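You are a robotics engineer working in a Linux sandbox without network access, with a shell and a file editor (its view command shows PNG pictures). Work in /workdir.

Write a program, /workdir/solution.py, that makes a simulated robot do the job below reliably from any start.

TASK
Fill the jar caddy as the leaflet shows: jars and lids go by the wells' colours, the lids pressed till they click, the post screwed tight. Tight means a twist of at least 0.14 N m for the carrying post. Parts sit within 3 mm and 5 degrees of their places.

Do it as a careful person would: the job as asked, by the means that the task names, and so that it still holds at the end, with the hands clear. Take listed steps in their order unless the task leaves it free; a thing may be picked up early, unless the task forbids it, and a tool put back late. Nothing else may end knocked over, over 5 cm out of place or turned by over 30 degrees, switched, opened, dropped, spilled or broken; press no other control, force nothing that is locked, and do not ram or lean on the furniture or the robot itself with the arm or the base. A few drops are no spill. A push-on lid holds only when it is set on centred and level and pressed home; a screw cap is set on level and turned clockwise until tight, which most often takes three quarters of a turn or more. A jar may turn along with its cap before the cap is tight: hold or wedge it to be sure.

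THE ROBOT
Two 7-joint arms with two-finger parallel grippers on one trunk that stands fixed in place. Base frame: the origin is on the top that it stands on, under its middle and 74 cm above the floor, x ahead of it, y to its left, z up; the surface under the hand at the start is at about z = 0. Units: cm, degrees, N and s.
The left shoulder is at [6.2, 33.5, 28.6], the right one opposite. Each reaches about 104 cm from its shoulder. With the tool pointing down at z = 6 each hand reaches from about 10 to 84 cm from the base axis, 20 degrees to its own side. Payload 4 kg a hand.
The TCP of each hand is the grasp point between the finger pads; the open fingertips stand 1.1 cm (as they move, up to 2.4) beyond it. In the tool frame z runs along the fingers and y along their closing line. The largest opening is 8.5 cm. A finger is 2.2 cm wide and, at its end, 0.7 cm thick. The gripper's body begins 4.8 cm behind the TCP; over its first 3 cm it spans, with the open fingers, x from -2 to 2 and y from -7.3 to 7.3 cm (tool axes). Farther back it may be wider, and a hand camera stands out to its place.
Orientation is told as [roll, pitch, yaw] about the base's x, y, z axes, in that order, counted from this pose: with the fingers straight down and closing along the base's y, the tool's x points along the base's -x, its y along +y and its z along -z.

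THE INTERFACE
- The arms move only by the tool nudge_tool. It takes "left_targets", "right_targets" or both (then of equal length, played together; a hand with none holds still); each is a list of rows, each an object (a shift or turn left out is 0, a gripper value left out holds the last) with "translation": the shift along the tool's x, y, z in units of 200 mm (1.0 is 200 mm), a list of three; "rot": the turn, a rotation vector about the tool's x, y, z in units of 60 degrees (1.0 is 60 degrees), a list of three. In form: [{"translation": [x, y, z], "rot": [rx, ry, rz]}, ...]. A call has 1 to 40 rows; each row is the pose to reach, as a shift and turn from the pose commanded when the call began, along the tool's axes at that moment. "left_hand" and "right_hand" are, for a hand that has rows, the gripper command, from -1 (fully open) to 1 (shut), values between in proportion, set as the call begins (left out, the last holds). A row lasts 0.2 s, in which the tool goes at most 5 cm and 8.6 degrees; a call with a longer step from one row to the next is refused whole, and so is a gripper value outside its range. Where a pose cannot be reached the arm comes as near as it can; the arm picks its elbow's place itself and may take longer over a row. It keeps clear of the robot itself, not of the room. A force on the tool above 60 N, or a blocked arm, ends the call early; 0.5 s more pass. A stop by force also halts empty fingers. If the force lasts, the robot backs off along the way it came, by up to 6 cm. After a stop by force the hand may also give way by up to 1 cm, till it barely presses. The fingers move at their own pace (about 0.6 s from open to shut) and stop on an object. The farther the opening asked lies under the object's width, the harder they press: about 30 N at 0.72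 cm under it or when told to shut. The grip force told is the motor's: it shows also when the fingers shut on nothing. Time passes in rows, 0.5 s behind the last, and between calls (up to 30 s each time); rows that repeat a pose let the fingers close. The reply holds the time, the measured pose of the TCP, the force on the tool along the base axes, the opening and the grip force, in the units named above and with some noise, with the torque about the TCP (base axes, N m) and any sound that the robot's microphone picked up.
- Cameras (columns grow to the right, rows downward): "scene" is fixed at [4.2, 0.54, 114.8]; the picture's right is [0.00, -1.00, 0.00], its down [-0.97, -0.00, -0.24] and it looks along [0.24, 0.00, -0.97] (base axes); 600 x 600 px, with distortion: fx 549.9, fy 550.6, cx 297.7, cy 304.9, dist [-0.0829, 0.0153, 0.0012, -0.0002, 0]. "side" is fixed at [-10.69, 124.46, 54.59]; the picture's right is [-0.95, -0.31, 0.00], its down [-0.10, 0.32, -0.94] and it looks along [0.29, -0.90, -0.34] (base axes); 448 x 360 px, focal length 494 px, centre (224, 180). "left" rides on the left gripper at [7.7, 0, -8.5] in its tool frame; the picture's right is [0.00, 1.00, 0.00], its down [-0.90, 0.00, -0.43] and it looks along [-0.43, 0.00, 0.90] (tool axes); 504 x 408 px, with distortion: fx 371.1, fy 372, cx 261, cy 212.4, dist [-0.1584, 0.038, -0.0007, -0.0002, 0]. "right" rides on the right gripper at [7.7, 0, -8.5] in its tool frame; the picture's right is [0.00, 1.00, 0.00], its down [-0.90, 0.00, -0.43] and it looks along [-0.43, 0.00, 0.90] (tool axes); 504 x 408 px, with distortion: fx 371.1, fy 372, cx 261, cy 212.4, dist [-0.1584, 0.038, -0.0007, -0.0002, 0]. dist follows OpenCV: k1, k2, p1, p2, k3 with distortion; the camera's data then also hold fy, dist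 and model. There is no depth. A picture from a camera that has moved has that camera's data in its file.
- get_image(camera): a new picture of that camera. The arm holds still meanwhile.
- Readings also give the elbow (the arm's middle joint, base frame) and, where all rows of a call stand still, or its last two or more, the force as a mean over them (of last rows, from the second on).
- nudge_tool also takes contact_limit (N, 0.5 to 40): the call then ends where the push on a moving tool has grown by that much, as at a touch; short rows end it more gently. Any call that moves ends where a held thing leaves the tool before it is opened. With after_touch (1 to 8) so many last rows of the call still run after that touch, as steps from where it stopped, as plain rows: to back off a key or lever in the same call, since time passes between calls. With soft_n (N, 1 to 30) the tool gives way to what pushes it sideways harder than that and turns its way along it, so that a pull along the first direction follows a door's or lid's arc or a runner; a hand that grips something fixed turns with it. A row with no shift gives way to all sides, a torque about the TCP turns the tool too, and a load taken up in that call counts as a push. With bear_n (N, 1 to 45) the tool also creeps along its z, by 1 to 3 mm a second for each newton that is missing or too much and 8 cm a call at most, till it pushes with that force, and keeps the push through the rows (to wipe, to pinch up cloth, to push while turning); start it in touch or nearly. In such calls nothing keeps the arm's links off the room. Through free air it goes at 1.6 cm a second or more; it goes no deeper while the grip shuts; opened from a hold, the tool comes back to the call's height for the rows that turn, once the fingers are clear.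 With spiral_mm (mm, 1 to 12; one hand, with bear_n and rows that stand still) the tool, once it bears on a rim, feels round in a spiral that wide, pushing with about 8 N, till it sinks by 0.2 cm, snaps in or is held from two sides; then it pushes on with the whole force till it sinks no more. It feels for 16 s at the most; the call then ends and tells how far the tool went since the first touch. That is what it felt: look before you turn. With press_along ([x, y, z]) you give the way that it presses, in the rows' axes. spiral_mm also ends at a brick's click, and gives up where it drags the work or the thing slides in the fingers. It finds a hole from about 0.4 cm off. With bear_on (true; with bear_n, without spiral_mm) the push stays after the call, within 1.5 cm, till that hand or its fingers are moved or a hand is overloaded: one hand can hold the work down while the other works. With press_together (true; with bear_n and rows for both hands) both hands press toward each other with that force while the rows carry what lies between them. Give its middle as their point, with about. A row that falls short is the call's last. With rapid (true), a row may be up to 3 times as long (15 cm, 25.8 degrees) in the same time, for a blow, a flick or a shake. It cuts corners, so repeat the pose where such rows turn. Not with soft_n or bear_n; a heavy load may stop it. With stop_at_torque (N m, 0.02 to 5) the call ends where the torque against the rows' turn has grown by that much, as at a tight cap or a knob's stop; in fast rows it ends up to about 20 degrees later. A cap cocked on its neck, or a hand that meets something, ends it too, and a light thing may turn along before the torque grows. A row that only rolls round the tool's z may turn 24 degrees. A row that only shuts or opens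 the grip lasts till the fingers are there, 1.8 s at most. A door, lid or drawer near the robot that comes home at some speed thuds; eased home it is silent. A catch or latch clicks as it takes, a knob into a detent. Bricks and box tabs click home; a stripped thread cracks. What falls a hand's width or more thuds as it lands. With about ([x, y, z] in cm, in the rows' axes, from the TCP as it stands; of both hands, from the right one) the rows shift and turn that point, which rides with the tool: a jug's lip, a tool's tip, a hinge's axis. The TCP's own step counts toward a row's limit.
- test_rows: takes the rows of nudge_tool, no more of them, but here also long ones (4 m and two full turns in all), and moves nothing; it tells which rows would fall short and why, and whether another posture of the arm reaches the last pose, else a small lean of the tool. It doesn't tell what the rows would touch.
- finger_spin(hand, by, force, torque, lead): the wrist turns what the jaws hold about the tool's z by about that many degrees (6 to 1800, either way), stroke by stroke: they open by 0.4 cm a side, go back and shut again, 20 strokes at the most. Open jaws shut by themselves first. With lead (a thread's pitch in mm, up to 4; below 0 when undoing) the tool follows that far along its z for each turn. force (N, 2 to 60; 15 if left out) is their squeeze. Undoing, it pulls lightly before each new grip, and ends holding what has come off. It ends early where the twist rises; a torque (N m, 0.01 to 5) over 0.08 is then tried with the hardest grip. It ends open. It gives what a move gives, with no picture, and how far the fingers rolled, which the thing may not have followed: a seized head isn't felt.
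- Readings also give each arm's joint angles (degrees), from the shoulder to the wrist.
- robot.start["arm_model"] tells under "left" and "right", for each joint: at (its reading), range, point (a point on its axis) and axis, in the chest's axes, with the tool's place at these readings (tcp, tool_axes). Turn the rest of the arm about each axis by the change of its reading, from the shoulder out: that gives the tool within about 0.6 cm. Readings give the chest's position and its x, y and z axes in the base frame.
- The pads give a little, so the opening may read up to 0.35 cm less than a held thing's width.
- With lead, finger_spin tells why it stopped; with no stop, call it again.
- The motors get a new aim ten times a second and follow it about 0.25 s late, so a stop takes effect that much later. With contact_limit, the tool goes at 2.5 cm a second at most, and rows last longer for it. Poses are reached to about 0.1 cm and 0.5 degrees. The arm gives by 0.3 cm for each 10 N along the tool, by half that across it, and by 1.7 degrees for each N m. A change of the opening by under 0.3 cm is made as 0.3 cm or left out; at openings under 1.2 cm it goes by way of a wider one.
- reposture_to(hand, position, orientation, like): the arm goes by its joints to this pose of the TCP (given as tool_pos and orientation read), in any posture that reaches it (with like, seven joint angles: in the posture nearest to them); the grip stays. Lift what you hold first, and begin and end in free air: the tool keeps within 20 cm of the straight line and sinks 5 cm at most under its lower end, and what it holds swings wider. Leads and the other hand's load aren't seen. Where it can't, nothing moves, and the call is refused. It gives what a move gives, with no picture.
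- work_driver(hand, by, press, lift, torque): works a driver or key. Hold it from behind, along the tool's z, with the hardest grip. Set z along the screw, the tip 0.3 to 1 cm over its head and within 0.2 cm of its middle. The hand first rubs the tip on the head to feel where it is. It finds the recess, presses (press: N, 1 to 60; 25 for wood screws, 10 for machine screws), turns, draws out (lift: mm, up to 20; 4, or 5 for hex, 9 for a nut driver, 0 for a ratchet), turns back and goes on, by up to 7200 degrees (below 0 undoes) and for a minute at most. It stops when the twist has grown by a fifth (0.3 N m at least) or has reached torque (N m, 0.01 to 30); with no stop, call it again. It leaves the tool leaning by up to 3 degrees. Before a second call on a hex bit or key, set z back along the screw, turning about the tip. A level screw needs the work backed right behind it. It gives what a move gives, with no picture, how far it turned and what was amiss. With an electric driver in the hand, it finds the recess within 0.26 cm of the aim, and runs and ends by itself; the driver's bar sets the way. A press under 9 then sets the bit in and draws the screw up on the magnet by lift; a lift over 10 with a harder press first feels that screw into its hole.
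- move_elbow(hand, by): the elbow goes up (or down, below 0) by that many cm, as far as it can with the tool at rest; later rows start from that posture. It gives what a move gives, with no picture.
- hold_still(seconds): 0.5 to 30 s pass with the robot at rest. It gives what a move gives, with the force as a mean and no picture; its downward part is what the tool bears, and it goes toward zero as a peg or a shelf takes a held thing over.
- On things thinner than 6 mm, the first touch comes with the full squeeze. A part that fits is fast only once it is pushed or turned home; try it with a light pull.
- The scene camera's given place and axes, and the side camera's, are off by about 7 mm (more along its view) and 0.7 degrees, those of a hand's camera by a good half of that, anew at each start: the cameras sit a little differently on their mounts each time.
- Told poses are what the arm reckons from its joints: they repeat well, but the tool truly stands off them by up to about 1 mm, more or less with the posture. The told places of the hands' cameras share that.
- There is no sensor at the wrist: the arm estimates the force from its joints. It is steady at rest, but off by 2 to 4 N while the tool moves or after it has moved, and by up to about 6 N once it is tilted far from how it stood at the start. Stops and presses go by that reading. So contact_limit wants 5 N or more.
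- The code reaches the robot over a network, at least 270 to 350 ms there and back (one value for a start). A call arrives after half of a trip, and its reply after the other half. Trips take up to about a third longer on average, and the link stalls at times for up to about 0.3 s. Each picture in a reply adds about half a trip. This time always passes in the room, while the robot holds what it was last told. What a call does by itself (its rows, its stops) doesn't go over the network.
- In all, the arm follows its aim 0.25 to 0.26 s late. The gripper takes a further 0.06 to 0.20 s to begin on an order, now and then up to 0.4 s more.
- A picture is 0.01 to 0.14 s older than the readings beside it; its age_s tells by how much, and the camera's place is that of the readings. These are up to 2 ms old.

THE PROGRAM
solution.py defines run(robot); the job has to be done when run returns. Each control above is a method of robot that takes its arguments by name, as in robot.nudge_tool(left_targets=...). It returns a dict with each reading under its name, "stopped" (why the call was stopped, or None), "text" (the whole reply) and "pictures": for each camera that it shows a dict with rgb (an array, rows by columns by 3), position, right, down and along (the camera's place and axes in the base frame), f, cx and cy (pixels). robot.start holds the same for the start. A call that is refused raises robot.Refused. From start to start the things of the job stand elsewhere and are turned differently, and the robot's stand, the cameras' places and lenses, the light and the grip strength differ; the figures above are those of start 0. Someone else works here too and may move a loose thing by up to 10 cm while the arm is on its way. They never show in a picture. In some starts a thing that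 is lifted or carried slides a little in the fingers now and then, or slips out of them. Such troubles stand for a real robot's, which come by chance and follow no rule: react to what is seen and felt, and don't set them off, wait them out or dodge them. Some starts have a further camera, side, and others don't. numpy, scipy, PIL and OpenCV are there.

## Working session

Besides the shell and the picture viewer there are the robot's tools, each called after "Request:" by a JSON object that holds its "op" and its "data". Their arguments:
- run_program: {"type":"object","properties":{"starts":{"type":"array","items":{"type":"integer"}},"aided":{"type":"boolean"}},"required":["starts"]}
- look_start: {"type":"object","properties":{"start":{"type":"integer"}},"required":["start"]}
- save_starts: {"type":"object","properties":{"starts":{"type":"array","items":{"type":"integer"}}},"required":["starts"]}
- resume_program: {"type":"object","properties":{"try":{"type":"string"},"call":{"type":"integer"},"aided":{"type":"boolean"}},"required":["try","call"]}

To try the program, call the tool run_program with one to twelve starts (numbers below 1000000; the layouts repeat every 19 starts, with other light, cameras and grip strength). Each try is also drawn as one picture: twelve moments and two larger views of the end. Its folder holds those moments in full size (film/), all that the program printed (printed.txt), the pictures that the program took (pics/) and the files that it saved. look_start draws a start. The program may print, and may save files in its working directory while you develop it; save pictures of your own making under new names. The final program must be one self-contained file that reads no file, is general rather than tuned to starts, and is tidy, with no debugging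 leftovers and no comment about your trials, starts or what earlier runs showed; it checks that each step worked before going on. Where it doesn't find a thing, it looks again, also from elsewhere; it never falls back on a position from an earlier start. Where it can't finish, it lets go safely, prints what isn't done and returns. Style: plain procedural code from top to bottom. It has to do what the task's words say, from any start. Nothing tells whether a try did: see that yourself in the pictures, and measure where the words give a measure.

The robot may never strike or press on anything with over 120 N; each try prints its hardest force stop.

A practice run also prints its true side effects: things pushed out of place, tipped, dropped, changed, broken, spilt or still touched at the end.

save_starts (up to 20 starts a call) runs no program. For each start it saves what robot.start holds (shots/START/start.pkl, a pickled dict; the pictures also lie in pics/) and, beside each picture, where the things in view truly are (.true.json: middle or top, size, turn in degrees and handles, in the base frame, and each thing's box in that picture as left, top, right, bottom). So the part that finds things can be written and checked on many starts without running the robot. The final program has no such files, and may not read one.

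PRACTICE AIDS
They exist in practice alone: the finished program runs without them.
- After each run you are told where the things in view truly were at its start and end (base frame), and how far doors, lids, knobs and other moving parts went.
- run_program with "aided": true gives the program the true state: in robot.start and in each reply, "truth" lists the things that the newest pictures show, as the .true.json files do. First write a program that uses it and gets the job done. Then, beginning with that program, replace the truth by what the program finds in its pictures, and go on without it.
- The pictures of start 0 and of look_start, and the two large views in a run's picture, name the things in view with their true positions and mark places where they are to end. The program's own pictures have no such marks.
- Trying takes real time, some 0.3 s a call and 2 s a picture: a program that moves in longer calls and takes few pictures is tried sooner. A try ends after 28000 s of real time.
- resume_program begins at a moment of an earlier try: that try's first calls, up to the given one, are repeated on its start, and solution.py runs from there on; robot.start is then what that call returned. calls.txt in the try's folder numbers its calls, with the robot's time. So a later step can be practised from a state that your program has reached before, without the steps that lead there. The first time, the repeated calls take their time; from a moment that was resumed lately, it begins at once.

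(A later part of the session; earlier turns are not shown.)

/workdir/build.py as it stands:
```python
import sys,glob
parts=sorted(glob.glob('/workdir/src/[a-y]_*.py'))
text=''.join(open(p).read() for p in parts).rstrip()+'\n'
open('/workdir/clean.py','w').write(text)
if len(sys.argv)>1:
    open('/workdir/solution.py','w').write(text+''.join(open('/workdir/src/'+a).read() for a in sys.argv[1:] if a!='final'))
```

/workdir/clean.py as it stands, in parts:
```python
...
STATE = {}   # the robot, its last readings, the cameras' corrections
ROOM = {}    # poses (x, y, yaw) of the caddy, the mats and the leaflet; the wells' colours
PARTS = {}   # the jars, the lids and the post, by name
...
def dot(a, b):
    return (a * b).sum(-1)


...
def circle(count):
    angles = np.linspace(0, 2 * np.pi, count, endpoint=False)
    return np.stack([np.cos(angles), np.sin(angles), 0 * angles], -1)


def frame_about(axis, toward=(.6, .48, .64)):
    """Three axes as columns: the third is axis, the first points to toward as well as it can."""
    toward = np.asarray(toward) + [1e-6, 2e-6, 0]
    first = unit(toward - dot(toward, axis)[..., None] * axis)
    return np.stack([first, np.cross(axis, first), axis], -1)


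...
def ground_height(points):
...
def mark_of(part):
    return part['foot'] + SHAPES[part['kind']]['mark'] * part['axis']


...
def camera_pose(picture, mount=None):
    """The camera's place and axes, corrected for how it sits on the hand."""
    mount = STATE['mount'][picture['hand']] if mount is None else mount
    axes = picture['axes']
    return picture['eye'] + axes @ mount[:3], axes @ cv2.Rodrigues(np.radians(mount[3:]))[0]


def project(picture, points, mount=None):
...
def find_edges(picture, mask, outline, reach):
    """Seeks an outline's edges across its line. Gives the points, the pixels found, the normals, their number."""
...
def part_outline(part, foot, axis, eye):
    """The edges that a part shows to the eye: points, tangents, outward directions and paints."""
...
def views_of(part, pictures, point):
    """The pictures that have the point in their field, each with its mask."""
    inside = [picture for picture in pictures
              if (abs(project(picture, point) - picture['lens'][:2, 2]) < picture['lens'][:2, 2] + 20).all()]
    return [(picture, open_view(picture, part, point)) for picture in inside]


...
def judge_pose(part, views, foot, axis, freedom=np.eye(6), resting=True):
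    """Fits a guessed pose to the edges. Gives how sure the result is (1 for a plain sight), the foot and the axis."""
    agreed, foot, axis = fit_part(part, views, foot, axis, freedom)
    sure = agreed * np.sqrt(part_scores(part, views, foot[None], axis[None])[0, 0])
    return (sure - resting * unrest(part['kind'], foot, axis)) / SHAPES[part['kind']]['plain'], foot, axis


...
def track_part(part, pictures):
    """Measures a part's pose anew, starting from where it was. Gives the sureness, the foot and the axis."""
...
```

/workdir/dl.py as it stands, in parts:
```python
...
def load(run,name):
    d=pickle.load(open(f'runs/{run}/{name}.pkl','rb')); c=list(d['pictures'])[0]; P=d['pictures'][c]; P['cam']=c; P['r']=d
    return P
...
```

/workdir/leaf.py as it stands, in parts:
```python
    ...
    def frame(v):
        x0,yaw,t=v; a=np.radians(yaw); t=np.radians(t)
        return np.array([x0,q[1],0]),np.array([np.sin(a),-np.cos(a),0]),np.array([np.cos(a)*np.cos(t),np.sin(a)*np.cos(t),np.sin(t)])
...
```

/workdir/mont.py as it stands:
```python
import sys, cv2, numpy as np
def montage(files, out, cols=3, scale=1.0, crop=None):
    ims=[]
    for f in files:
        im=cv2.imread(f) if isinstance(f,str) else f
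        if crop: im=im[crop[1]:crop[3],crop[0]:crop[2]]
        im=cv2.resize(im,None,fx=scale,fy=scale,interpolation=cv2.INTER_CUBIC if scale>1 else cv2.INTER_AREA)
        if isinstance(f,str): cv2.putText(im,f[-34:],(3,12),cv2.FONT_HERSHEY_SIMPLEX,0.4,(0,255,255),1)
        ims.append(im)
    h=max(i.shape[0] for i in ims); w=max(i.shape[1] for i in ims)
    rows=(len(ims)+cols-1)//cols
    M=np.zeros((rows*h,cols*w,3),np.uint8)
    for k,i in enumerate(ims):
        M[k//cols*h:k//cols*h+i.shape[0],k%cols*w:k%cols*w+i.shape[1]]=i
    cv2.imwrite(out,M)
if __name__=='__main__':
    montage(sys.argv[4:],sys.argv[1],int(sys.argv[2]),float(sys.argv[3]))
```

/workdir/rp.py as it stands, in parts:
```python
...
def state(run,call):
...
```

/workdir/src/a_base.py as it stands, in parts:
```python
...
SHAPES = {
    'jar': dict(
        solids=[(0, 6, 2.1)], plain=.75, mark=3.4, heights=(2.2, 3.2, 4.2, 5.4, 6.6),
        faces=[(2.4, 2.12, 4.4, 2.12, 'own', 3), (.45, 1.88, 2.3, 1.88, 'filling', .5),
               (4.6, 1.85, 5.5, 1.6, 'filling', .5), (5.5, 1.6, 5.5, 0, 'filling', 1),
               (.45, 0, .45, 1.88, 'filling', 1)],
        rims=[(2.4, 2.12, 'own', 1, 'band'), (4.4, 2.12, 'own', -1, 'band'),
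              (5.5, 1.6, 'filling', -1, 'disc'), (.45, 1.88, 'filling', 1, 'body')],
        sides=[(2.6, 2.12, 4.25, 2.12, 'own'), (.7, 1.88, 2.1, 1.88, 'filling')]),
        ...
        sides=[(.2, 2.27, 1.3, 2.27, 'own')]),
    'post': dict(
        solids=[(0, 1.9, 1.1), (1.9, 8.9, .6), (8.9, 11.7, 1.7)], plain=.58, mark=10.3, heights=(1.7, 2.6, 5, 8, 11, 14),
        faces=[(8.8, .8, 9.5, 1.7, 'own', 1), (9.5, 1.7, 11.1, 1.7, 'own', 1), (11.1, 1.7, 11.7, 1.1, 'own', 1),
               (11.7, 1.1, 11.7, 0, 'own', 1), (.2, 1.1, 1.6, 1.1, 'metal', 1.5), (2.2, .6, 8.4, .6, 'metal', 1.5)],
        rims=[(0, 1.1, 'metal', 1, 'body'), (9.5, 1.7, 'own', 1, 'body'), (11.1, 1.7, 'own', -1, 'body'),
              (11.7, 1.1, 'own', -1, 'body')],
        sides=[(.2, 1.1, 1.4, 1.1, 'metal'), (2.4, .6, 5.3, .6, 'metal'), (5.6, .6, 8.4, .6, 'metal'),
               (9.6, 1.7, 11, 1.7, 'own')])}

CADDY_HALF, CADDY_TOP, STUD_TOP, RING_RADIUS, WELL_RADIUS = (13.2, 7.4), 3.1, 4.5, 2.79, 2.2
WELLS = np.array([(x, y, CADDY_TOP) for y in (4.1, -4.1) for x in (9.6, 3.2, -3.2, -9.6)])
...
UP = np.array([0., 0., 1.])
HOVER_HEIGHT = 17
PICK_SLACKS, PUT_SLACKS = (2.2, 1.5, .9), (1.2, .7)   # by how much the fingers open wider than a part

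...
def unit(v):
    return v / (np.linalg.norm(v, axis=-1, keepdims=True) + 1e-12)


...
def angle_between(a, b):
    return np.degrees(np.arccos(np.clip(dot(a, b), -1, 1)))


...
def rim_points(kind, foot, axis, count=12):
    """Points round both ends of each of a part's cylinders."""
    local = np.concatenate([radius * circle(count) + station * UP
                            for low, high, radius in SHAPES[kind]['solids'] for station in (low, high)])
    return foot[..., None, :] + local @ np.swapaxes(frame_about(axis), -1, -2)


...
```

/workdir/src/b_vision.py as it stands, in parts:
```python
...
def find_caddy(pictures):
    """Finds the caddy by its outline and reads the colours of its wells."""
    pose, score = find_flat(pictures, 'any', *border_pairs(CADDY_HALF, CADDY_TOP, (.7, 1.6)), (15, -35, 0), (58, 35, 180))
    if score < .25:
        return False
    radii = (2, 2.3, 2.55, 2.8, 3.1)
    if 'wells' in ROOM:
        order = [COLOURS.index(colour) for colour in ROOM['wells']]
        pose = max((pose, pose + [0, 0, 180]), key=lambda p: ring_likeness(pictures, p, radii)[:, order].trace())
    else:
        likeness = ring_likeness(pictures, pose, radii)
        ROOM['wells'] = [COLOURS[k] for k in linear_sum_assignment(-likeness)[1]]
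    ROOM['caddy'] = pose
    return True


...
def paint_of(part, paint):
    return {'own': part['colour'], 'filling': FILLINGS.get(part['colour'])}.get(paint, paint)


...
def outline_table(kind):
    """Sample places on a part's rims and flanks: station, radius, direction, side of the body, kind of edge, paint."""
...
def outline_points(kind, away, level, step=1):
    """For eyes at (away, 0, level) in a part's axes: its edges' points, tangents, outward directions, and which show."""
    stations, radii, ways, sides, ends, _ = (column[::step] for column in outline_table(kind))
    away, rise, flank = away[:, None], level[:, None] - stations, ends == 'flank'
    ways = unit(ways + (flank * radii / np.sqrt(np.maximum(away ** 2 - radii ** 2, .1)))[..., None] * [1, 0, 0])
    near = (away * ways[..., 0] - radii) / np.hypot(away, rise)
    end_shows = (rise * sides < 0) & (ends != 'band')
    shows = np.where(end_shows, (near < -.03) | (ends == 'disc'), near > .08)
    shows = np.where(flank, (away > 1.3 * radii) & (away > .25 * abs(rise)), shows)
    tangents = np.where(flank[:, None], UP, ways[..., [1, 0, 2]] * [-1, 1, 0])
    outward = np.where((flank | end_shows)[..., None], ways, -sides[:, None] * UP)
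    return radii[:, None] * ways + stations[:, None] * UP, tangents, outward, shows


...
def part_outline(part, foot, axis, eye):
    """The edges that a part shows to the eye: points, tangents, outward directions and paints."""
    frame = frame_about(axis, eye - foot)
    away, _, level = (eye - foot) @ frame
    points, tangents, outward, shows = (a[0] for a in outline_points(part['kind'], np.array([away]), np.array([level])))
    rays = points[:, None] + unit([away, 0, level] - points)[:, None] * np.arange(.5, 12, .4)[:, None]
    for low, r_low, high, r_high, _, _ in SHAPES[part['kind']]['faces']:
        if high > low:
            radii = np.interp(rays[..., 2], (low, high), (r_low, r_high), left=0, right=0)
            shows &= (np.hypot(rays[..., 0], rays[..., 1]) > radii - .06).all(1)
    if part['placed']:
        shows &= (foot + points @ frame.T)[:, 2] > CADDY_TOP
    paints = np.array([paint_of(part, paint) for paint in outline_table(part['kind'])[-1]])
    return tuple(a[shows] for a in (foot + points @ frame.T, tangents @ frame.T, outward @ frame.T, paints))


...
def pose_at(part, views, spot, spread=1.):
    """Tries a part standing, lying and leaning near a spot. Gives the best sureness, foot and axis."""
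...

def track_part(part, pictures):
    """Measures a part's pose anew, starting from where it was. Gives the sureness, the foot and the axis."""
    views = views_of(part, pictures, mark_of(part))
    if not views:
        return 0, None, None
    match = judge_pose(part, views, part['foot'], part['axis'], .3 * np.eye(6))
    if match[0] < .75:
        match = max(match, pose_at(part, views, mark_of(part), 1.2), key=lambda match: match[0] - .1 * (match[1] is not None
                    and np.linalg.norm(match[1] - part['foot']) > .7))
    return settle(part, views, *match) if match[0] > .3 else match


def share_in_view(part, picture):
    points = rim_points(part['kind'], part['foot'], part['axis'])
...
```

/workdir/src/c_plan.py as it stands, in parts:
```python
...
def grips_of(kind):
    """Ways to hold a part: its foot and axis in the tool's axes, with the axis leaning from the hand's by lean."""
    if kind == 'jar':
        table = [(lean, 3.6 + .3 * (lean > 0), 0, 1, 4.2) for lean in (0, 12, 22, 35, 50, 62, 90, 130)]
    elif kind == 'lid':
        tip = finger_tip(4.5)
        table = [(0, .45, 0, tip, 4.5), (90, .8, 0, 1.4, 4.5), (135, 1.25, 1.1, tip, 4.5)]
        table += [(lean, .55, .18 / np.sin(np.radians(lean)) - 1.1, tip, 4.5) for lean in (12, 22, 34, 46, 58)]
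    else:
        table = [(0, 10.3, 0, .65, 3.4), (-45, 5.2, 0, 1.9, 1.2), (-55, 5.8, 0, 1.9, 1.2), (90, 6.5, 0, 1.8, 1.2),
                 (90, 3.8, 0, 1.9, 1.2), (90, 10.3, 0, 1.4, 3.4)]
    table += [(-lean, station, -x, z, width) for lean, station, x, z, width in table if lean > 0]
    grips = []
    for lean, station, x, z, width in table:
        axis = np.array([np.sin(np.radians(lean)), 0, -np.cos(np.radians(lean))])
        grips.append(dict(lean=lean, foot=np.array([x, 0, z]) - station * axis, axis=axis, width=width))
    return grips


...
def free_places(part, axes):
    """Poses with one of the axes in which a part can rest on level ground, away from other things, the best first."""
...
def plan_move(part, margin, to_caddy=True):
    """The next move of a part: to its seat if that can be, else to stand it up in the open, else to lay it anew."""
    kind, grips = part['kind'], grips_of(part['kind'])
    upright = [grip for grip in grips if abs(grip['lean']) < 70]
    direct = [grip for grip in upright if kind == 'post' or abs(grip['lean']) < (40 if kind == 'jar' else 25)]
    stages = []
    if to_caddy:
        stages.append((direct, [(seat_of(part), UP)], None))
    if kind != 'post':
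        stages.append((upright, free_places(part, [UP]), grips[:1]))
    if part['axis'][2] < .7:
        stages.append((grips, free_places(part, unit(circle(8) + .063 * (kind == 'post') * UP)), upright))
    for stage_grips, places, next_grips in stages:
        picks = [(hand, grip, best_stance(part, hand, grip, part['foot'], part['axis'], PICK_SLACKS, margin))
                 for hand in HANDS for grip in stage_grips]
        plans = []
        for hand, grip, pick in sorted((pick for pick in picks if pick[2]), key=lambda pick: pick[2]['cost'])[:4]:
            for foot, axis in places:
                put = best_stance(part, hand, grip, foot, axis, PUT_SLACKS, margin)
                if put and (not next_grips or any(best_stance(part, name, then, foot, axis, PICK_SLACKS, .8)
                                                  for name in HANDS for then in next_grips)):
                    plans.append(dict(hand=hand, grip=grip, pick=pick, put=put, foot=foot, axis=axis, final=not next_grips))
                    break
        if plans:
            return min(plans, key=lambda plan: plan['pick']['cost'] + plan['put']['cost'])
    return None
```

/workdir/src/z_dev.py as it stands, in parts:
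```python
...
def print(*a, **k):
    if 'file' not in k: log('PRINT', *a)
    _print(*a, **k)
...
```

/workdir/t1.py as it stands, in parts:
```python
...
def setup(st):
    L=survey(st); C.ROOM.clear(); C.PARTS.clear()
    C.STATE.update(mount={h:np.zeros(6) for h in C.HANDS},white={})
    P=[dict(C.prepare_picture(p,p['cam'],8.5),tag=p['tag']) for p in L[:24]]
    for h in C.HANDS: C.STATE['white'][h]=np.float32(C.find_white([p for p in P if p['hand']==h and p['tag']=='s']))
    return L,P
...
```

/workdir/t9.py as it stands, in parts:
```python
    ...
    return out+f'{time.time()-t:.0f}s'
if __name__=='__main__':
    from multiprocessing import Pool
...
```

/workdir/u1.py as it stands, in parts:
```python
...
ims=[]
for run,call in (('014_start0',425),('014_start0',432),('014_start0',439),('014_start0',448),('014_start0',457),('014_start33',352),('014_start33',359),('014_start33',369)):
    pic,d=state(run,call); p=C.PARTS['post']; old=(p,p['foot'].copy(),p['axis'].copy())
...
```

View /workdir/v/a.png

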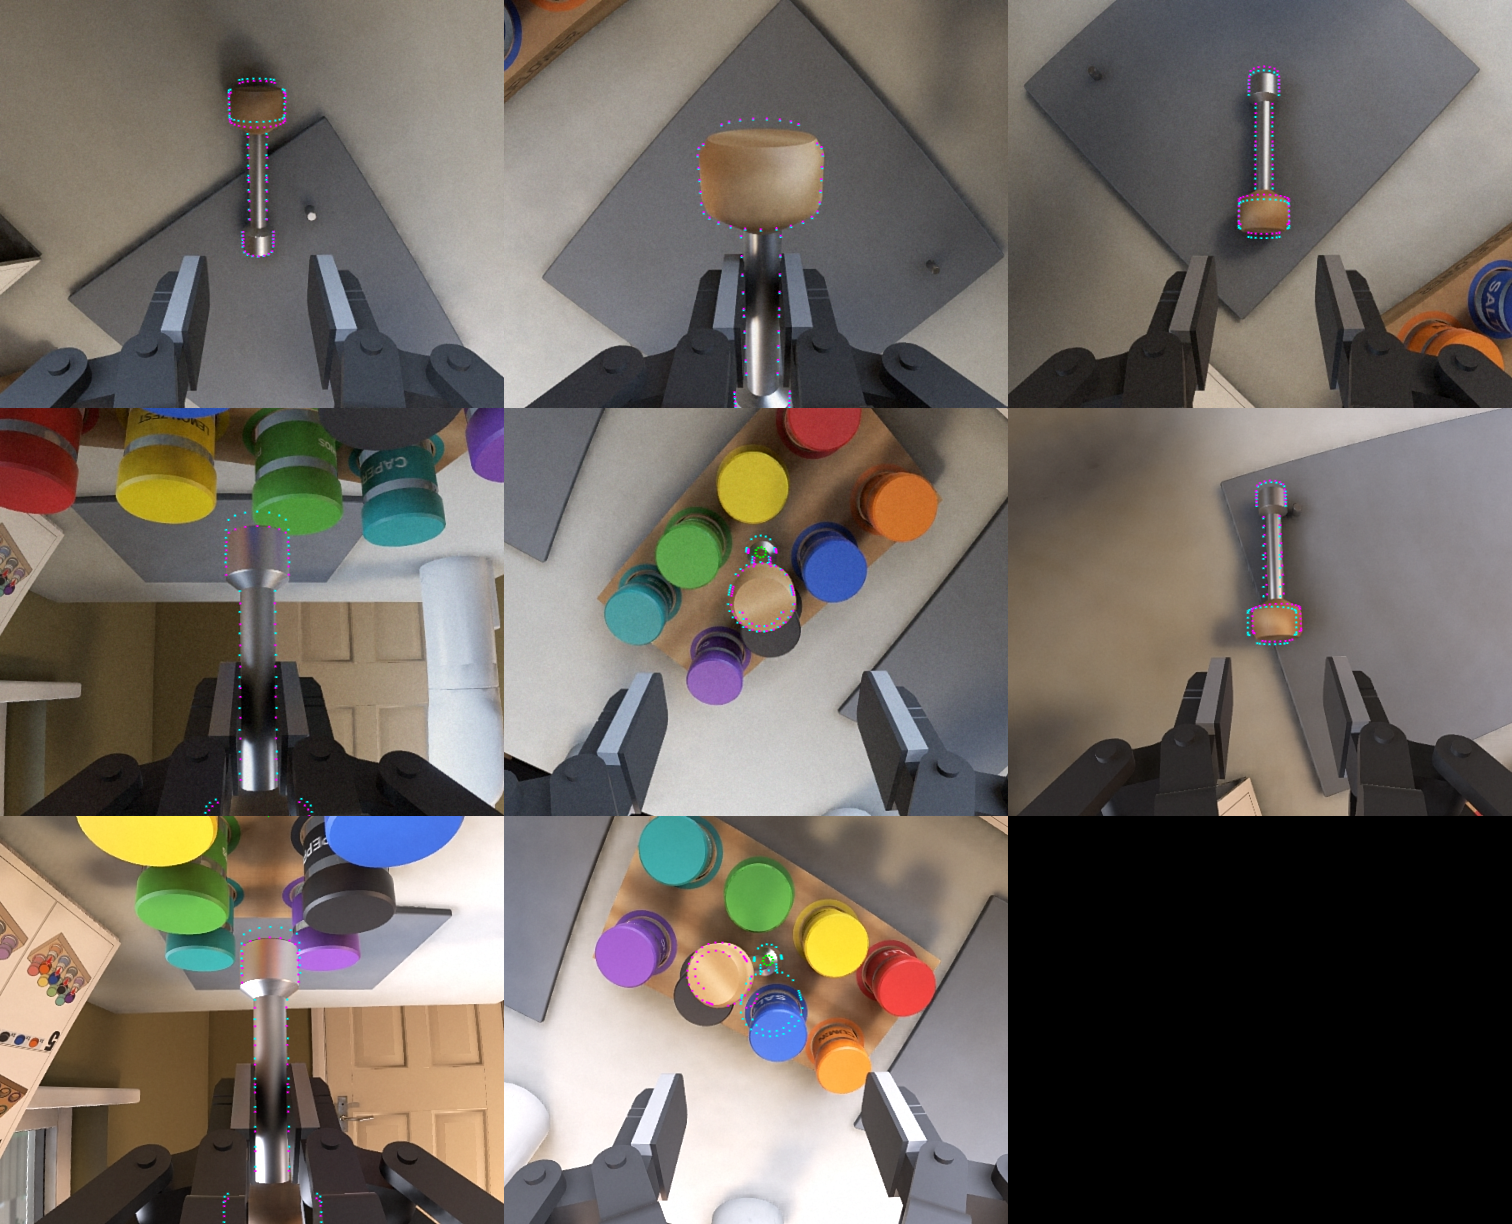

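```bash
cd /workdir && cat > u3.py <<'E'
from rp import *
def rect(pic,foot,axis,s=60):
    eye=C.camera_pose(pic)[0]; F=C.frame_about(axis,eye-foot)
    a,b=np.meshgrid(np.arange(-1,13,1/s),np.arange(-2.2,2.2,1/s))
    u=np.float32(C.project(pic,foot+a[...,None]*axis+b[...,None]*F[:,1]))
    im=cv2.remap(np.uint8(255*(pic['rgb'][:,:,::-1]/255)**.7),u,None,cv2.INTER_CUBIC)
    for x in range(-1,13):
        cv2.putText(im,str(x),(int((x+1)*s)-4,12),0,.4,(0,255,255))
        for y in range(-2,3): cv2.circle(im,(int((x+1)*s),int((y+2.2)*s)),1,(0,0,255),-1)
    print('eye in part axes',(eye-foot)@F)
    return im
if __name__=='__main__':
  ims=[]
  for run,call in (('014_start0',425),('014_start0',432),('014_start0',439),('014_start0',448),('014_start33',352),('014_start33',359)):
    pic,d=state(run,call); p=C.PARTS['post']; m=(0,p['foot'].copy(),p['axis'].copy())
    if not C.STATE['held']: m=C.track_part(p,[pic])
    ims.append(rect(pic,m[1],m[2]))
  montage(ims,'v/a.png',2)
E
python u3.py
```

```text
eye in part axes [22.72  0.   15.52]
eye in part axes [ 9.85  0.   13.81]
eye in part axes [24.86  0.   14.61]
eye in part axes [12.29 -0.    5.56]
eye in part axes [25.92 -0.   14.75]
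eye in part axes [13.41 -0.    5.69]
```

View /workdir/v/a.png

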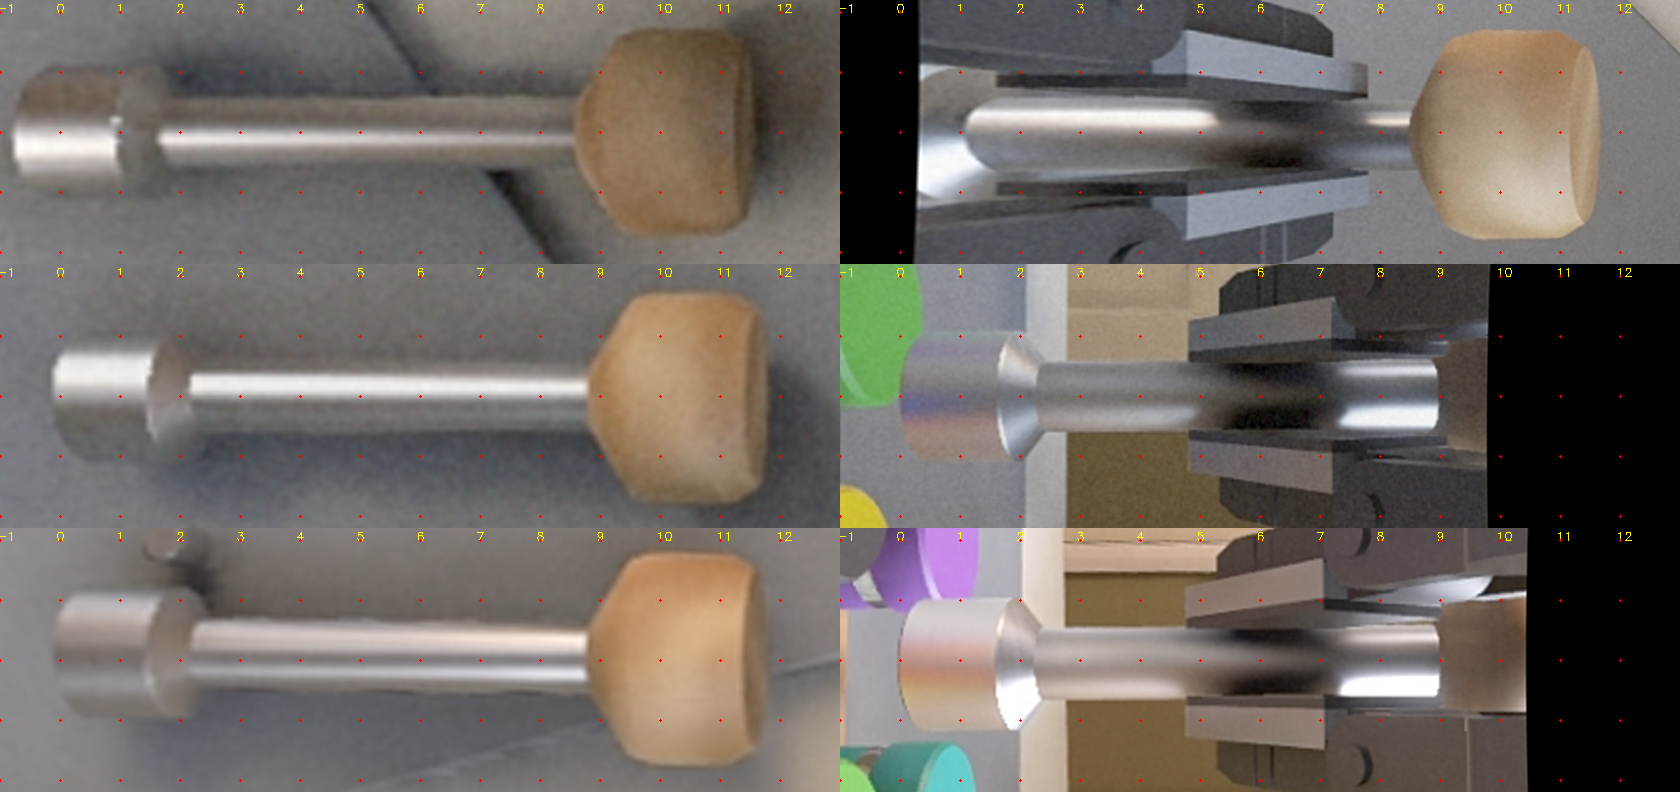

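```bash
cd /workdir && python - <<'E'
import re
def sub(f,a,b):
    s=open(f).read(); assert s.count(a)==1,(f,a,s.count(a)); open(f,'w').write(s.replace(a,b))
s=open('src/a_base.py').read()
i=s.index("    'post': dict("); j=s.index("CADDY_HALF, CADDY_TOP")
s=s[:i]+"""    'post': dict(
        solids=[(0, 1.7, 1.1), (1.7, 8.4, .6), (8.4, 11.2, 1.7)], plain=.58, mark=10, heights=(1.7, 2.6, 5, 8, 11, 14),
        faces=[(8.4, .8, 9.2, 1.7, 'own', 1), (9.2, 1.7, 10.9, 1.7, 'own', 1), (10.9, 1.7, 11.2, 1.4, 'own', 1),
               (11.2, 1.4, 11.2, 0, 'own', 1), (0, 1.1, 1.5, 1.1, 'metal', 1.5), (2, .6, 8.3, .6, 'metal', 1.5)],
        rims=[(0, 1.1, 'metal', 1, 'body'), (1.5, 1.1, 'metal', -1, 'disc'), (8.4, .8, 'own', 1, 'body'),
              (9.2, 1.7, 'own', 1, 'body'), (10.9, 1.7, 'own', -1, 'body'), (11.2, 1.4, 'own', -1, 'body')],
        sides=[(.2, 1.1, 1.3, 1.1, 'metal'), (2.4, .6, 5.1, .6, 'metal'), (5.4, .6, 8, .6, 'metal'),
               (9.4, 1.7, 10.7, 1.7, 'own')])}

"""+s[j:]
open('src/a_base.py','w').write(s)
sub('src/a_base.py',"(5.5, 1.6, 'filling', -1, 'disc'), (.45, 1.88, 'filling', 1, 'body')],","(5.5, 1.6, 'filling', -1, 'sunk'),\n              (6, 1.7, 'filling', -1, 'mouth'), (.45, 1.88, 'filling', 1, 'body')],")
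sub('src/b_vision.py',"""    shows = np.where(end_shows, (near < -.03) | (ends == 'disc'), near > .08)
""","""    beyond = np.select([ends == 'body', ends == 'sunk', ends == 'mouth'], [near < -.03, near < .15, near > .25], True)
    shows = np.where(end_shows, beyond, (near > .08) & (ends != 'mouth'))
""")
sub('src/b_vision.py',"""    rays = points[:, None] + unit([away, 0, level] - points)[:, None] * np.arange(.5, 12, .4)[:, None]
    for low, r_low, high, r_high, _, _ in SHAPES[part['kind']]['faces']:
        if high > low:
            radii = np.interp(rays[..., 2], (low, high), (r_low, r_high), left=0, right=0)
            shows &= (np.hypot(rays[..., 0], rays[..., 1]) > radii - .06).all(1)
    if part['placed']:
        shows &= (foot + points @ frame.T)[:, 2] > CADDY_TOP
    paints = np.array([paint_of(part, paint) for paint in outline_table(part['kind'])[-1]])
""","""    ends, paints = outline_table(part['kind'])[-2:]
    steps = np.r_[-1.5:0:.25, .5:12:.4]
    rays = points[:, None] + unit([away, 0, level] - points)[:, None] * steps[:, None]
    for low, r_low, high, r_high, paint, _ in SHAPES[part['kind']]['faces']:
        radii = np.interp(rays[..., 2], (low, high), (r_low, r_high), left=0, right=0)
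        inside = np.hypot(rays[..., 0], rays[..., 1]) < radii - .06
        shows &= ~(inside & ((steps > 0) | ((ends == 'body') & (paints == paint))[:, None])).any(1)
    if part['placed']:
        shows &= (foot + points @ frame.T)[:, 2] > CADDY_TOP
    paints = np.array([paint_of(part, paint) for paint in paints])
""")
E
python build.py; cat t1.py t8.py; python - <<'E'
import pickle,numpy as np
np.set_printoptions(precision=2,suppress=True)
W=pickle.load(open('/workdir/world.pkl','rb'))
for k,v in W.items(): print(k,[type(a) for a in v]); break
E
```

```text
import time,sys,importlib
from dl import *
import clean as C
def setup(st):
    L=survey(st); C.ROOM.clear(); C.PARTS.clear()
    C.STATE.update(mount={h:np.zeros(6) for h in C.HANDS},white={})
    P=[dict(C.prepare_picture(p,p['cam'],8.5),tag=p['tag']) for p in L[:24]]
    for h in C.HANDS: C.STATE['white'][h]=np.float32(C.find_white([p for p in P if p['hand']==h and p['tag']=='s']))
    return L,P
if __name__=='__main__':
  OUT={}
  for st in STARTS:
    L,P=setup(st); T={t['name']:t for p in L for t in p['truth']}; c=T['jar caddy']; q=pickle.load(open('cal1.pkl','rb'))[st]
    t=time.time(); S=[p for p in P if p['tag']=='s']
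    ok=C.find_caddy([P[i] for i in (3,5,7,15,17,19)]); e0=C.ROOM['caddy']-q[:3]; t1=time.time()
    a=C.fit_caddy([p for p in P if p['tag']=='c']+[P[i] for i in (3,7,15,19)],(.8,.6,.4,.25,.15,.15),True); t2=time.time()
    s=C.find_furniture(S); t3=time.time()
    print(st,ok,e0.round(1),(C.ROOM['caddy']-q[:3]).round(2),''.join(w[0] for w in C.ROOM['wells']),round(a,2),abs(np.r_[C.STATE['mount']['left'],C.STATE['mount']['right']]-q[5:]).max().round(2),np.array(C.ROOM['mats']).round(1).ravel(),C.ROOM['leaflet'].round(1),np.diff([t,t1,t2,t3]).round(1))
    OUT[st]=(dict(C.ROOM),dict(C.STATE['mount']))
  pickle.dump(OUT,open('room.pkl','wb'))
from t2 import *
def one(st):
    L,P=setup(st); room,mount=pickle.load(open('room.pkl','rb'))[st]; C.ROOM.update(room); C.STATE['mount']=mount; C.list_parts()
    C.find_parts([p for p in P if p['tag']=='s'],.45); T={t['name']:t for p in L for t in p['truth']}; out=f'{st} '
    for n,p in C.PARTS.items():
        if p['foot'] is None: out+=f"[{n} MISSING] "; continue
        tl=C.angle_between(p['axis'],C.UP); tr=T.get(tname(p)); e=None; bad=False
        if tr: e=p['foot']+p['axis']*C.SHAPES[p['kind']]['solids'][0][1]/2-tr['centre']; bad=abs(e).max()>.25 or abs(tl-tr['tilt'])>4; e=e.round(1)
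        if bad or (tl>.1 and abs(tl-90)>.1): out+=f"[{n} {e if bad else ''} {tl:.0f}/{tr and tr['tilt']}] "
    return st,out,dict(C.PARTS),dict(C.ROOM)
if __name__=='__main__':
    from multiprocessing import Pool
    W={}
    for st,o,p,r in Pool(2).imap(one,STARTS): print(o); W[st]=(p,r)
    pickle.dump(W,open('world.pkl','wb'))
38 [<class 'dict'>, <class 'dict'>]
```

```bash
cd /workdir && cat > u4.py <<'E'
import os
os.environ['OMP_NUM_THREADS']='1'; os.environ['OPENBLAS_NUM_THREADS']='1'
from t2 import *
W=pickle.load(open('world.pkl','rb')); RM=pickle.load(open('room.pkl','rb'))
def one(st):
    L,P=setup(st); room,mount=RM[st]; C.ROOM.update(room); C.STATE['mount']=mount; C.PARTS.update(W[st][0])
    p=C.PARTS['post']; S=[q for q in P if q['tag']=='s']; V=C.views_of(p,S,C.mark_of(p))
    m=C.judge_pose(p,V,p['foot']+.3*p['axis'],p['axis']); m=C.judge_pose(p,V,*m[1:])
    f,a=m[1:]; ends=np.array([f+.2*a,f+10*a])
    # residual per outline sample kind
    res={}
    for pic,mask in V:
        o=C.part_outline(p,f,a,C.camera_pose(pic)[0]); pts,pix,n,_=C.find_edges(pic,mask,o,.25)
        s=(pts-f)@a; r=np.linalg.norm(pts-f-s[:,None]*a,axis=1); e=C.dot(pix-C.project(pic,pts),n)
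        ds=C.dot(C.project(pic,pts+.01*a)-C.project(pic,pts),n)/.01; dr=C.dot(C.project(pic,pts+.01*(pts-f-s[:,None]*a)/r[:,None])-C.project(pic,pts),n)/.01
        for row in zip(s.round(2),r.round(2),e,ds,dr): res.setdefault(row[:2],[]).append(row[2:])
    return f'{st} {len(V)} {m[0]:.2f} {f} {a} gaps {(ends[:,2]-C.ground_height(ends)-[1.1,1.7]).round(2)}',res
from multiprocessing import Pool
R={}
for o,res in Pool(2).imap(one,STARTS):
    print(o)
    for k,v in res.items(): R.setdefault(k,[]).extend(v)
for k in sorted(R):
    v=np.array(R[k]); x=least_squares(lambda x:np.r_[v[:,1:]@x-v[:,0],x*10],[0,0],loss='cauchy',f_scale=.5).x
    print(*k,len(v),x.round(2),np.median(abs(v[:,1:]@x-v[:,0])).round(2))
E
time python u4.py
```

```text
38 6 1.14 [ 46.101 -36.128   1.858] [ 0.815 -0.579 -0.018] gaps [-0.05 -0.02]
20 6 1.15 [ 53.927 -29.145   1.185] [-0.985 -0.06   0.164] gaps [0.12 0.33]
21 6 0.83 [ 51.851 -37.74    0.957] [-0.842 -0.535  0.071] gaps [-0.13 -0.03]
22 6 1.12 [ 37.534 -40.141   1.836] [0.764 0.641 0.073] gaps [-0.05  0.07]
23 6 1.11 [ 38.983 -38.068   2.192] [ 0.425 -0.904 -0.049] gaps [0.28 0.  ]
24 6 1.15 [ 56.236 -41.357   0.999] [-0.942 -0.325  0.082] gaps [-0.08  0.12]
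25 6 1.13 [ 51.097 -48.217   1.033] [-0.803  0.575  0.154] gaps [-0.04  0.07]
26 6 1.08 [ 47.721 -44.458   1.531] [-0.771  0.629  0.1  ] gaps [0.45 0.03]
27 6 1.08 [ 39.959 -35.314   1.801] [ 0.991 -0.103  0.083] gaps [-0.08  0.13]
28 6 1.29 [ 52.962 -55.391   0.988] [-0.299  0.942  0.154] gaps [-0.08  0.03]
48 6 0.99 [ 38.971 -35.869   1.933] [0.614 0.787 0.061] gaps [0.05 0.05]
30 6 1.19 [ 45.972 -30.673   0.713] [ 0.001 -0.003  1.   ] gaps [-0.99  8.21]
31 5 1.09 [ 33.864 -29.02    2.166] [0.776 0.629 0.046] gaps [0.28 0.13]
32 5 1.18 [ 53.507 -51.892   0.913] [-0.958  0.233  0.166] gaps [-0.15  0.07]
33 5 1.12 [ 45.885 -27.668   1.912] [0.291 0.954 0.074] gaps [0.03 0.15]
34 5 0.98 [ 52.119 -49.449   1.09 ] [-0.943 -0.298  0.151] gaps [0.02 0.1 ]
35 4 1.03 [ 52.124 -60.912   1.239] [-0.927 -0.371  0.048] gaps [0.15 0.02]
36 6 1.12 [ 40.608 -33.327   1.949] [0.993 0.102 0.058] gaps [0.06 0.03]
37 6 1.22 [ 39.088 -28.85    2.098] [ 0.553 -0.833 -0.032] gaps [0.19 0.08]
0.0 1.1 610 [-0.   -0.02] 0.53
0.2 1.1 150 [ 0.   -0.05] 0.68
0.47 1.1 146 [ 0.   -0.05] 0.6
0.75 1.1 142 [ 0.   -0.05] 0.6
1.02 1.1 156 [ 0.   -0.05] 0.67
1.3 1.1 150 [ 0.   -0.05] 0.7
1.5 1.1 1125 [ 0.   -0.02] 0.65
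2.4 0.6 156 [ 0.   -0.04] 0.87
3.07 0.6 147 [ 0.   -0.05] 0.85
3.75 0.6 154 [ 0.   -0.05] 0.77
4.42 0.6 153 [ 0.   -0.07] 0.75
5.1 0.6 157 [ 0.   -0.09] 0.72
5.4 0.6 154 [ 0.   -0.09] 0.72
6.05 0.6 153 [ 0.  -0.1] 0.6
6.7 0.6 152 [ 0.   -0.11] 0.62
7.35 0.6 154 [ 0.   -0.12] 0.6
8.0 0.6 147 [ 0.   -0.11] 0.68
8.4 0.8 319 [ 0.1  -0.12] 0.4
9.2 1.7 537 [-0.   -0.05] 0.37
9.4 1.7 180 [0.   0.01] 0.33
9.72 1.7 181 [0.   0.04] 0.32
10.05 1.7 179 [0.   0.03] 0.32
10.37 1.7 178 [0.   0.03] 0.34
10.7 1.7 175 [0.   0.01] 0.32
10.9 1.7 490 [ 0.03 -0.06] 0.33
11.2 1.4 840 [-0.06  0.06] 0.3
real	0m7.344s
user	0m12.691s
sys	0m0.931s
```

```bash
cd /workdir && cat > ed.py <<'E'
def sub(f,a,b):
    f='/workdir/src/'+f; s=open(f).read(); assert s.count(a)==1,(f,a,s.count(a)); open(f,'w').write(s.replace(a,b))
def fn(f,name,new):
    """replace a top-level function"""
    import re
    f='/workdir/src/'+f; s=open(f).read(); i=s.index(f'\ndef {name}(')+1
    m=re.search(r'\n\n\n(?=\S)',s[i:]); j=i+m.start() if m else len(s.rstrip())
    new=new.strip('\n')
    open(f,'w').write(s[:i]+new+s[j:] if new else s[:i]+s[j:].lstrip('\n'))
E
python - <<'E'
from ed import *
sub('a_base.py',"""        faces=[(8.4, .8, 9.2, 1.7, 'own', 1), (9.2, 1.7, 10.9, 1.7, 'own', 1), (10.9, 1.7, 11.2, 1.4, 'own', 1),
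               (11.2, 1.4, 11.2, 0, 'own', 1),""","""        faces=[(8.4, .65, 9.2, 1.7, 'own', 1), (9.2, 1.7, 10.9, 1.7, 'own', 1), (10.9, 1.7, 11.15, 1.45, 'own', 1),
               (11.15, 1.45, 11.15, 0, 'own', 1),""")
sub('a_base.py',"(8.4, .8, 'own', 1, 'body')","(8.4, .65, 'own', 1, 'body')")
sub('a_base.py',"(11.2, 1.4, 'own', -1, 'body')","(11.15, 1.45, 'own', -1, 'body')")
fn('b_vision.py','settle','''
def lying_pose(kind, foot, axis):
    """The pose in which a part that lies this way rests on the ground, across a mat's edge if need be."""
    stations, radii = np.array([(station, radius) for low, high, radius in SHAPES[kind]['solids']
                                for station in np.linspace(low + .2, high - .3, 14)]).T
    level = unit(axis * [1, 1, 0])
    heights = ground_height(foot + stations[:, None] * level) + radii
    slopes = np.arange(-.4, .4, .005)[:, None]
    feet = (heights - slopes * stations).max(1)
    best = (feet + slopes[:, 0] * stations[-1] / 2).argmin()
    return np.r_[foot[:2], feet[best]], unit(level + slopes[best] * UP)


def settle(part, views, sure, foot, axis):
    """Takes a part to stand or lie on the ground if that fits the views as well as the pose found."""
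    tilt, kind = angle_between(axis, UP), part['kind']
    mark = foot + SHAPES[kind]['mark'] * axis
    if abs(tilt - 90) > 72:
        flat = np.sign(axis[2]) * UP
        base = mark - SHAPES[kind]['mark'] * flat
        rises = ground_height(mark + circle(8)) - rim_points(kind, base, flat)[:, 2].min()
        base = base + rises[abs(rises).argmin()] * UP
    elif abs(tilt - 90) < 20:
        base, flat = lying_pose(kind, foot, axis)
    else:
        return sure, foot, axis
    rise = (base + SHAPES[kind]['mark'] * flat - mark)[2]
    if abs(rise) > (1.5 if len(views) == 1 else .7):
        return sure, foot, axis
    if len(views) == 1:
        ray = mark - camera_pose(views[0][0])[0]
        base = base + rise * (ray / ray[2] - UP)
    match = judge_pose(part, views, base, flat, SLIDING)
    return match if match[0] > sure - (.2 if len(views) == 1 else .08) else (sure, foot, axis)
''')
fn('b_vision.py','track_part','''
def track_part(part, pictures):
    """Measures a part's pose anew, starting from where it was. Gives the sureness, the foot and the axis."""
    views = views_of(part, pictures, mark_of(part))
    if not views:
        return 0, None, None
    match = judge_pose(part, views, part['foot'], part['axis'], .3 * SLIDING)
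    if match[0] < .7:
        other = pose_at(part, views, mark_of(part), 1.2)
        if other[0] > max(match[0] + .15, .3):
            return settle(part, views, *other)
    return match
''')
sub('a_base.py',"HOVER_HEIGHT = 17\n","SLIDING = np.eye(6)[[0, 1, 5]]   # the shifts and the turn of a thing that stays on the ground\nHOVER_HEIGHT = 17\n")
sub('c_plan.py',"""        table = [(0, 10.3, 0, .65, 3.4), (-45, 5.2, 0, 1.9, 1.2), (-55, 5.8, 0, 1.9, 1.2), (90, 6.5, 0, 1.8, 1.2),
                 (90, 3.8, 0, 1.9, 1.2), (90, 10.3, 0, 1.4, 3.4)]""","""        table = [(0, 10.05, 0, .65, 3.4), (-45, 4.7, 0, 1.9, 1.2), (-55, 5.3, 0, 1.9, 1.2), (90, 6, 0, 1.8, 1.2),
                 (90, 3.6, 0, 1.9, 1.2), (90, 10.05, 0, 1.4, 3.4)]""")
sub('c_plan.py',"""    direct = [grip for grip in upright if kind == 'post' or abs(grip['lean']) < (40 if kind == 'jar' else 25)]""","""    direct = [grip for grip in upright if abs(grip['lean']) < (40 if kind == 'jar' else 25)]""")
sub('c_plan.py',"""    if kind != 'post':
        stages.append((upright, free_places(part, [UP]), grips[:1]))
""","""    stages.append((upright, free_places(part, [UP]), grips[:1]))
""")
E
python build.py; cat t9.py; export OMP_NUM_THREADS=1 OPENBLAS_NUM_THREADS=1; time python t8.py
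```

```text
from t2 import *
def setarm(h,p,R):
    C.STATE['readings'].update({h+'_joint angles':C.joints_for(h,p,R)*C.JOINT_SIGNS[h],h+'_grip_width':8.5})
def one(st):
    parts,room=pickle.load(open('world.pkl','rb'))[st]; C.PARTS.clear(); C.PARTS.update(parts); C.ROOM.update(room)
    C.STATE.update(readings={},shunned=[],held=None); out=f'{st} '; t=time.time()
    for h,s in C.HANDS.items(): setarm(h,np.array([30.,55*s,32]),C.tool_axes(170*s))
    for p in C.PARTS.values():
        for k in range(4):
            try: m,pl=C.plan_or_make_room(p)
            except C.Trouble as e: out+=f'[[{e}]] '; break
            odd=not pl['final'] or m is not p or min(pl['pick']['room'],pl['put']['room'])<.6 or (pl['hand']=='left')!=(p['kind']=='jar') or p['kind']=='post' or pl['pick']['opening']<pl['grip']['width']+2
            if odd: out+=f"[{m['name']} {pl['hand'][0]}{pl['grip']['lean']} {'F' if pl['final'] else 'U' if pl['axis'][2]>.9 else 'L'} {pl['pick']['room']:.1f}/{pl['pick']['opening']} {pl['put']['room']:.1f}] "
            m.update(foot=pl['foot'],axis=pl['axis'],placed=pl['final'])
            if p['placed']: break
        else: out+='[[LOOP]] '
    return out+f'{time.time()-t:.0f}s'
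if __name__=='__main__':
    from multiprocessing import Pool
    for o in Pool(2).imap(one,[int(a) for a in sys.argv[1:]] or STARTS): print(o)
38 [post  91/None] 
20 [red lid [0.  0.  0.3] 16/18] [yellow lid [ 0.  -0.1  0.3] 2/0] [green lid [0.  0.  0.3] 0/0] [teal lid  1/0] [orange lid  2/None] [blue lid [ 0.  -0.   0.3] 2/0] [black lid [ 0.  -0.   0.2] 4/0] [post  81/None] 
21 [red jar  31/30] [yellow jar [ 0.2  0.1 -0.3] 2/0] [teal jar  1/0] [orange jar [ 0.1 -0.1 -0.3] 2/0] [blue jar  1/0] [purple jar [ 0.  -0.  -0.4] 1/0] [red lid [ 0.3 -0.1  0.4] 2/0] [yellow lid [ 0.1 -0.3  0.2] 3/0] [green lid  1/0] [teal lid  1/0] [orange lid  3/None] [blue lid [ 0.3 -0.   0.3] 3/0] [black lid [ 0.1 -0.2  0.2] 5/0] [purple lid [ 0.  -0.2  0.3] 9/0] [post  86/None] 
22 [green lid  11/12] [teal lid  18/20] [blue lid  10/12] [post  86/None] 
23 [black jar  1/0] [red lid  13/13] [green lid  14/16] [post  91/None] 
24 [red lid  20/20] [post  86/None] 
25 [post  81/None] 
26 [red jar  3/0] [green lid  10/13] [teal lid [0.  0.  0.2] 0/18] [blue lid  12/13] [post  81/None] 
27 [post  86/None] 
28 [post  81/None] 
48 [red lid  13/13] [blue lid  19/20] [post  86/None] 
30 [red lid  11/12] [green lid [-0.1 -0.  -0.3] 17/19] [teal lid  3/0] [blue lid [-0.1 -0.1 -0.3] 2/0] 
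31 [green lid  12/14] [post  86/None] 
32 [green lid  10/12] [post  81/None] 
33 [post  86/None] 
34 [post  81/None] 
35 [red lid  13/13] [post  86/None] 
36 [orange jar  14/13] [post  86/None] 
37 [post  91/None] 
real	3m44.038s
user	7m8.460s
sys	0m2.976s
```

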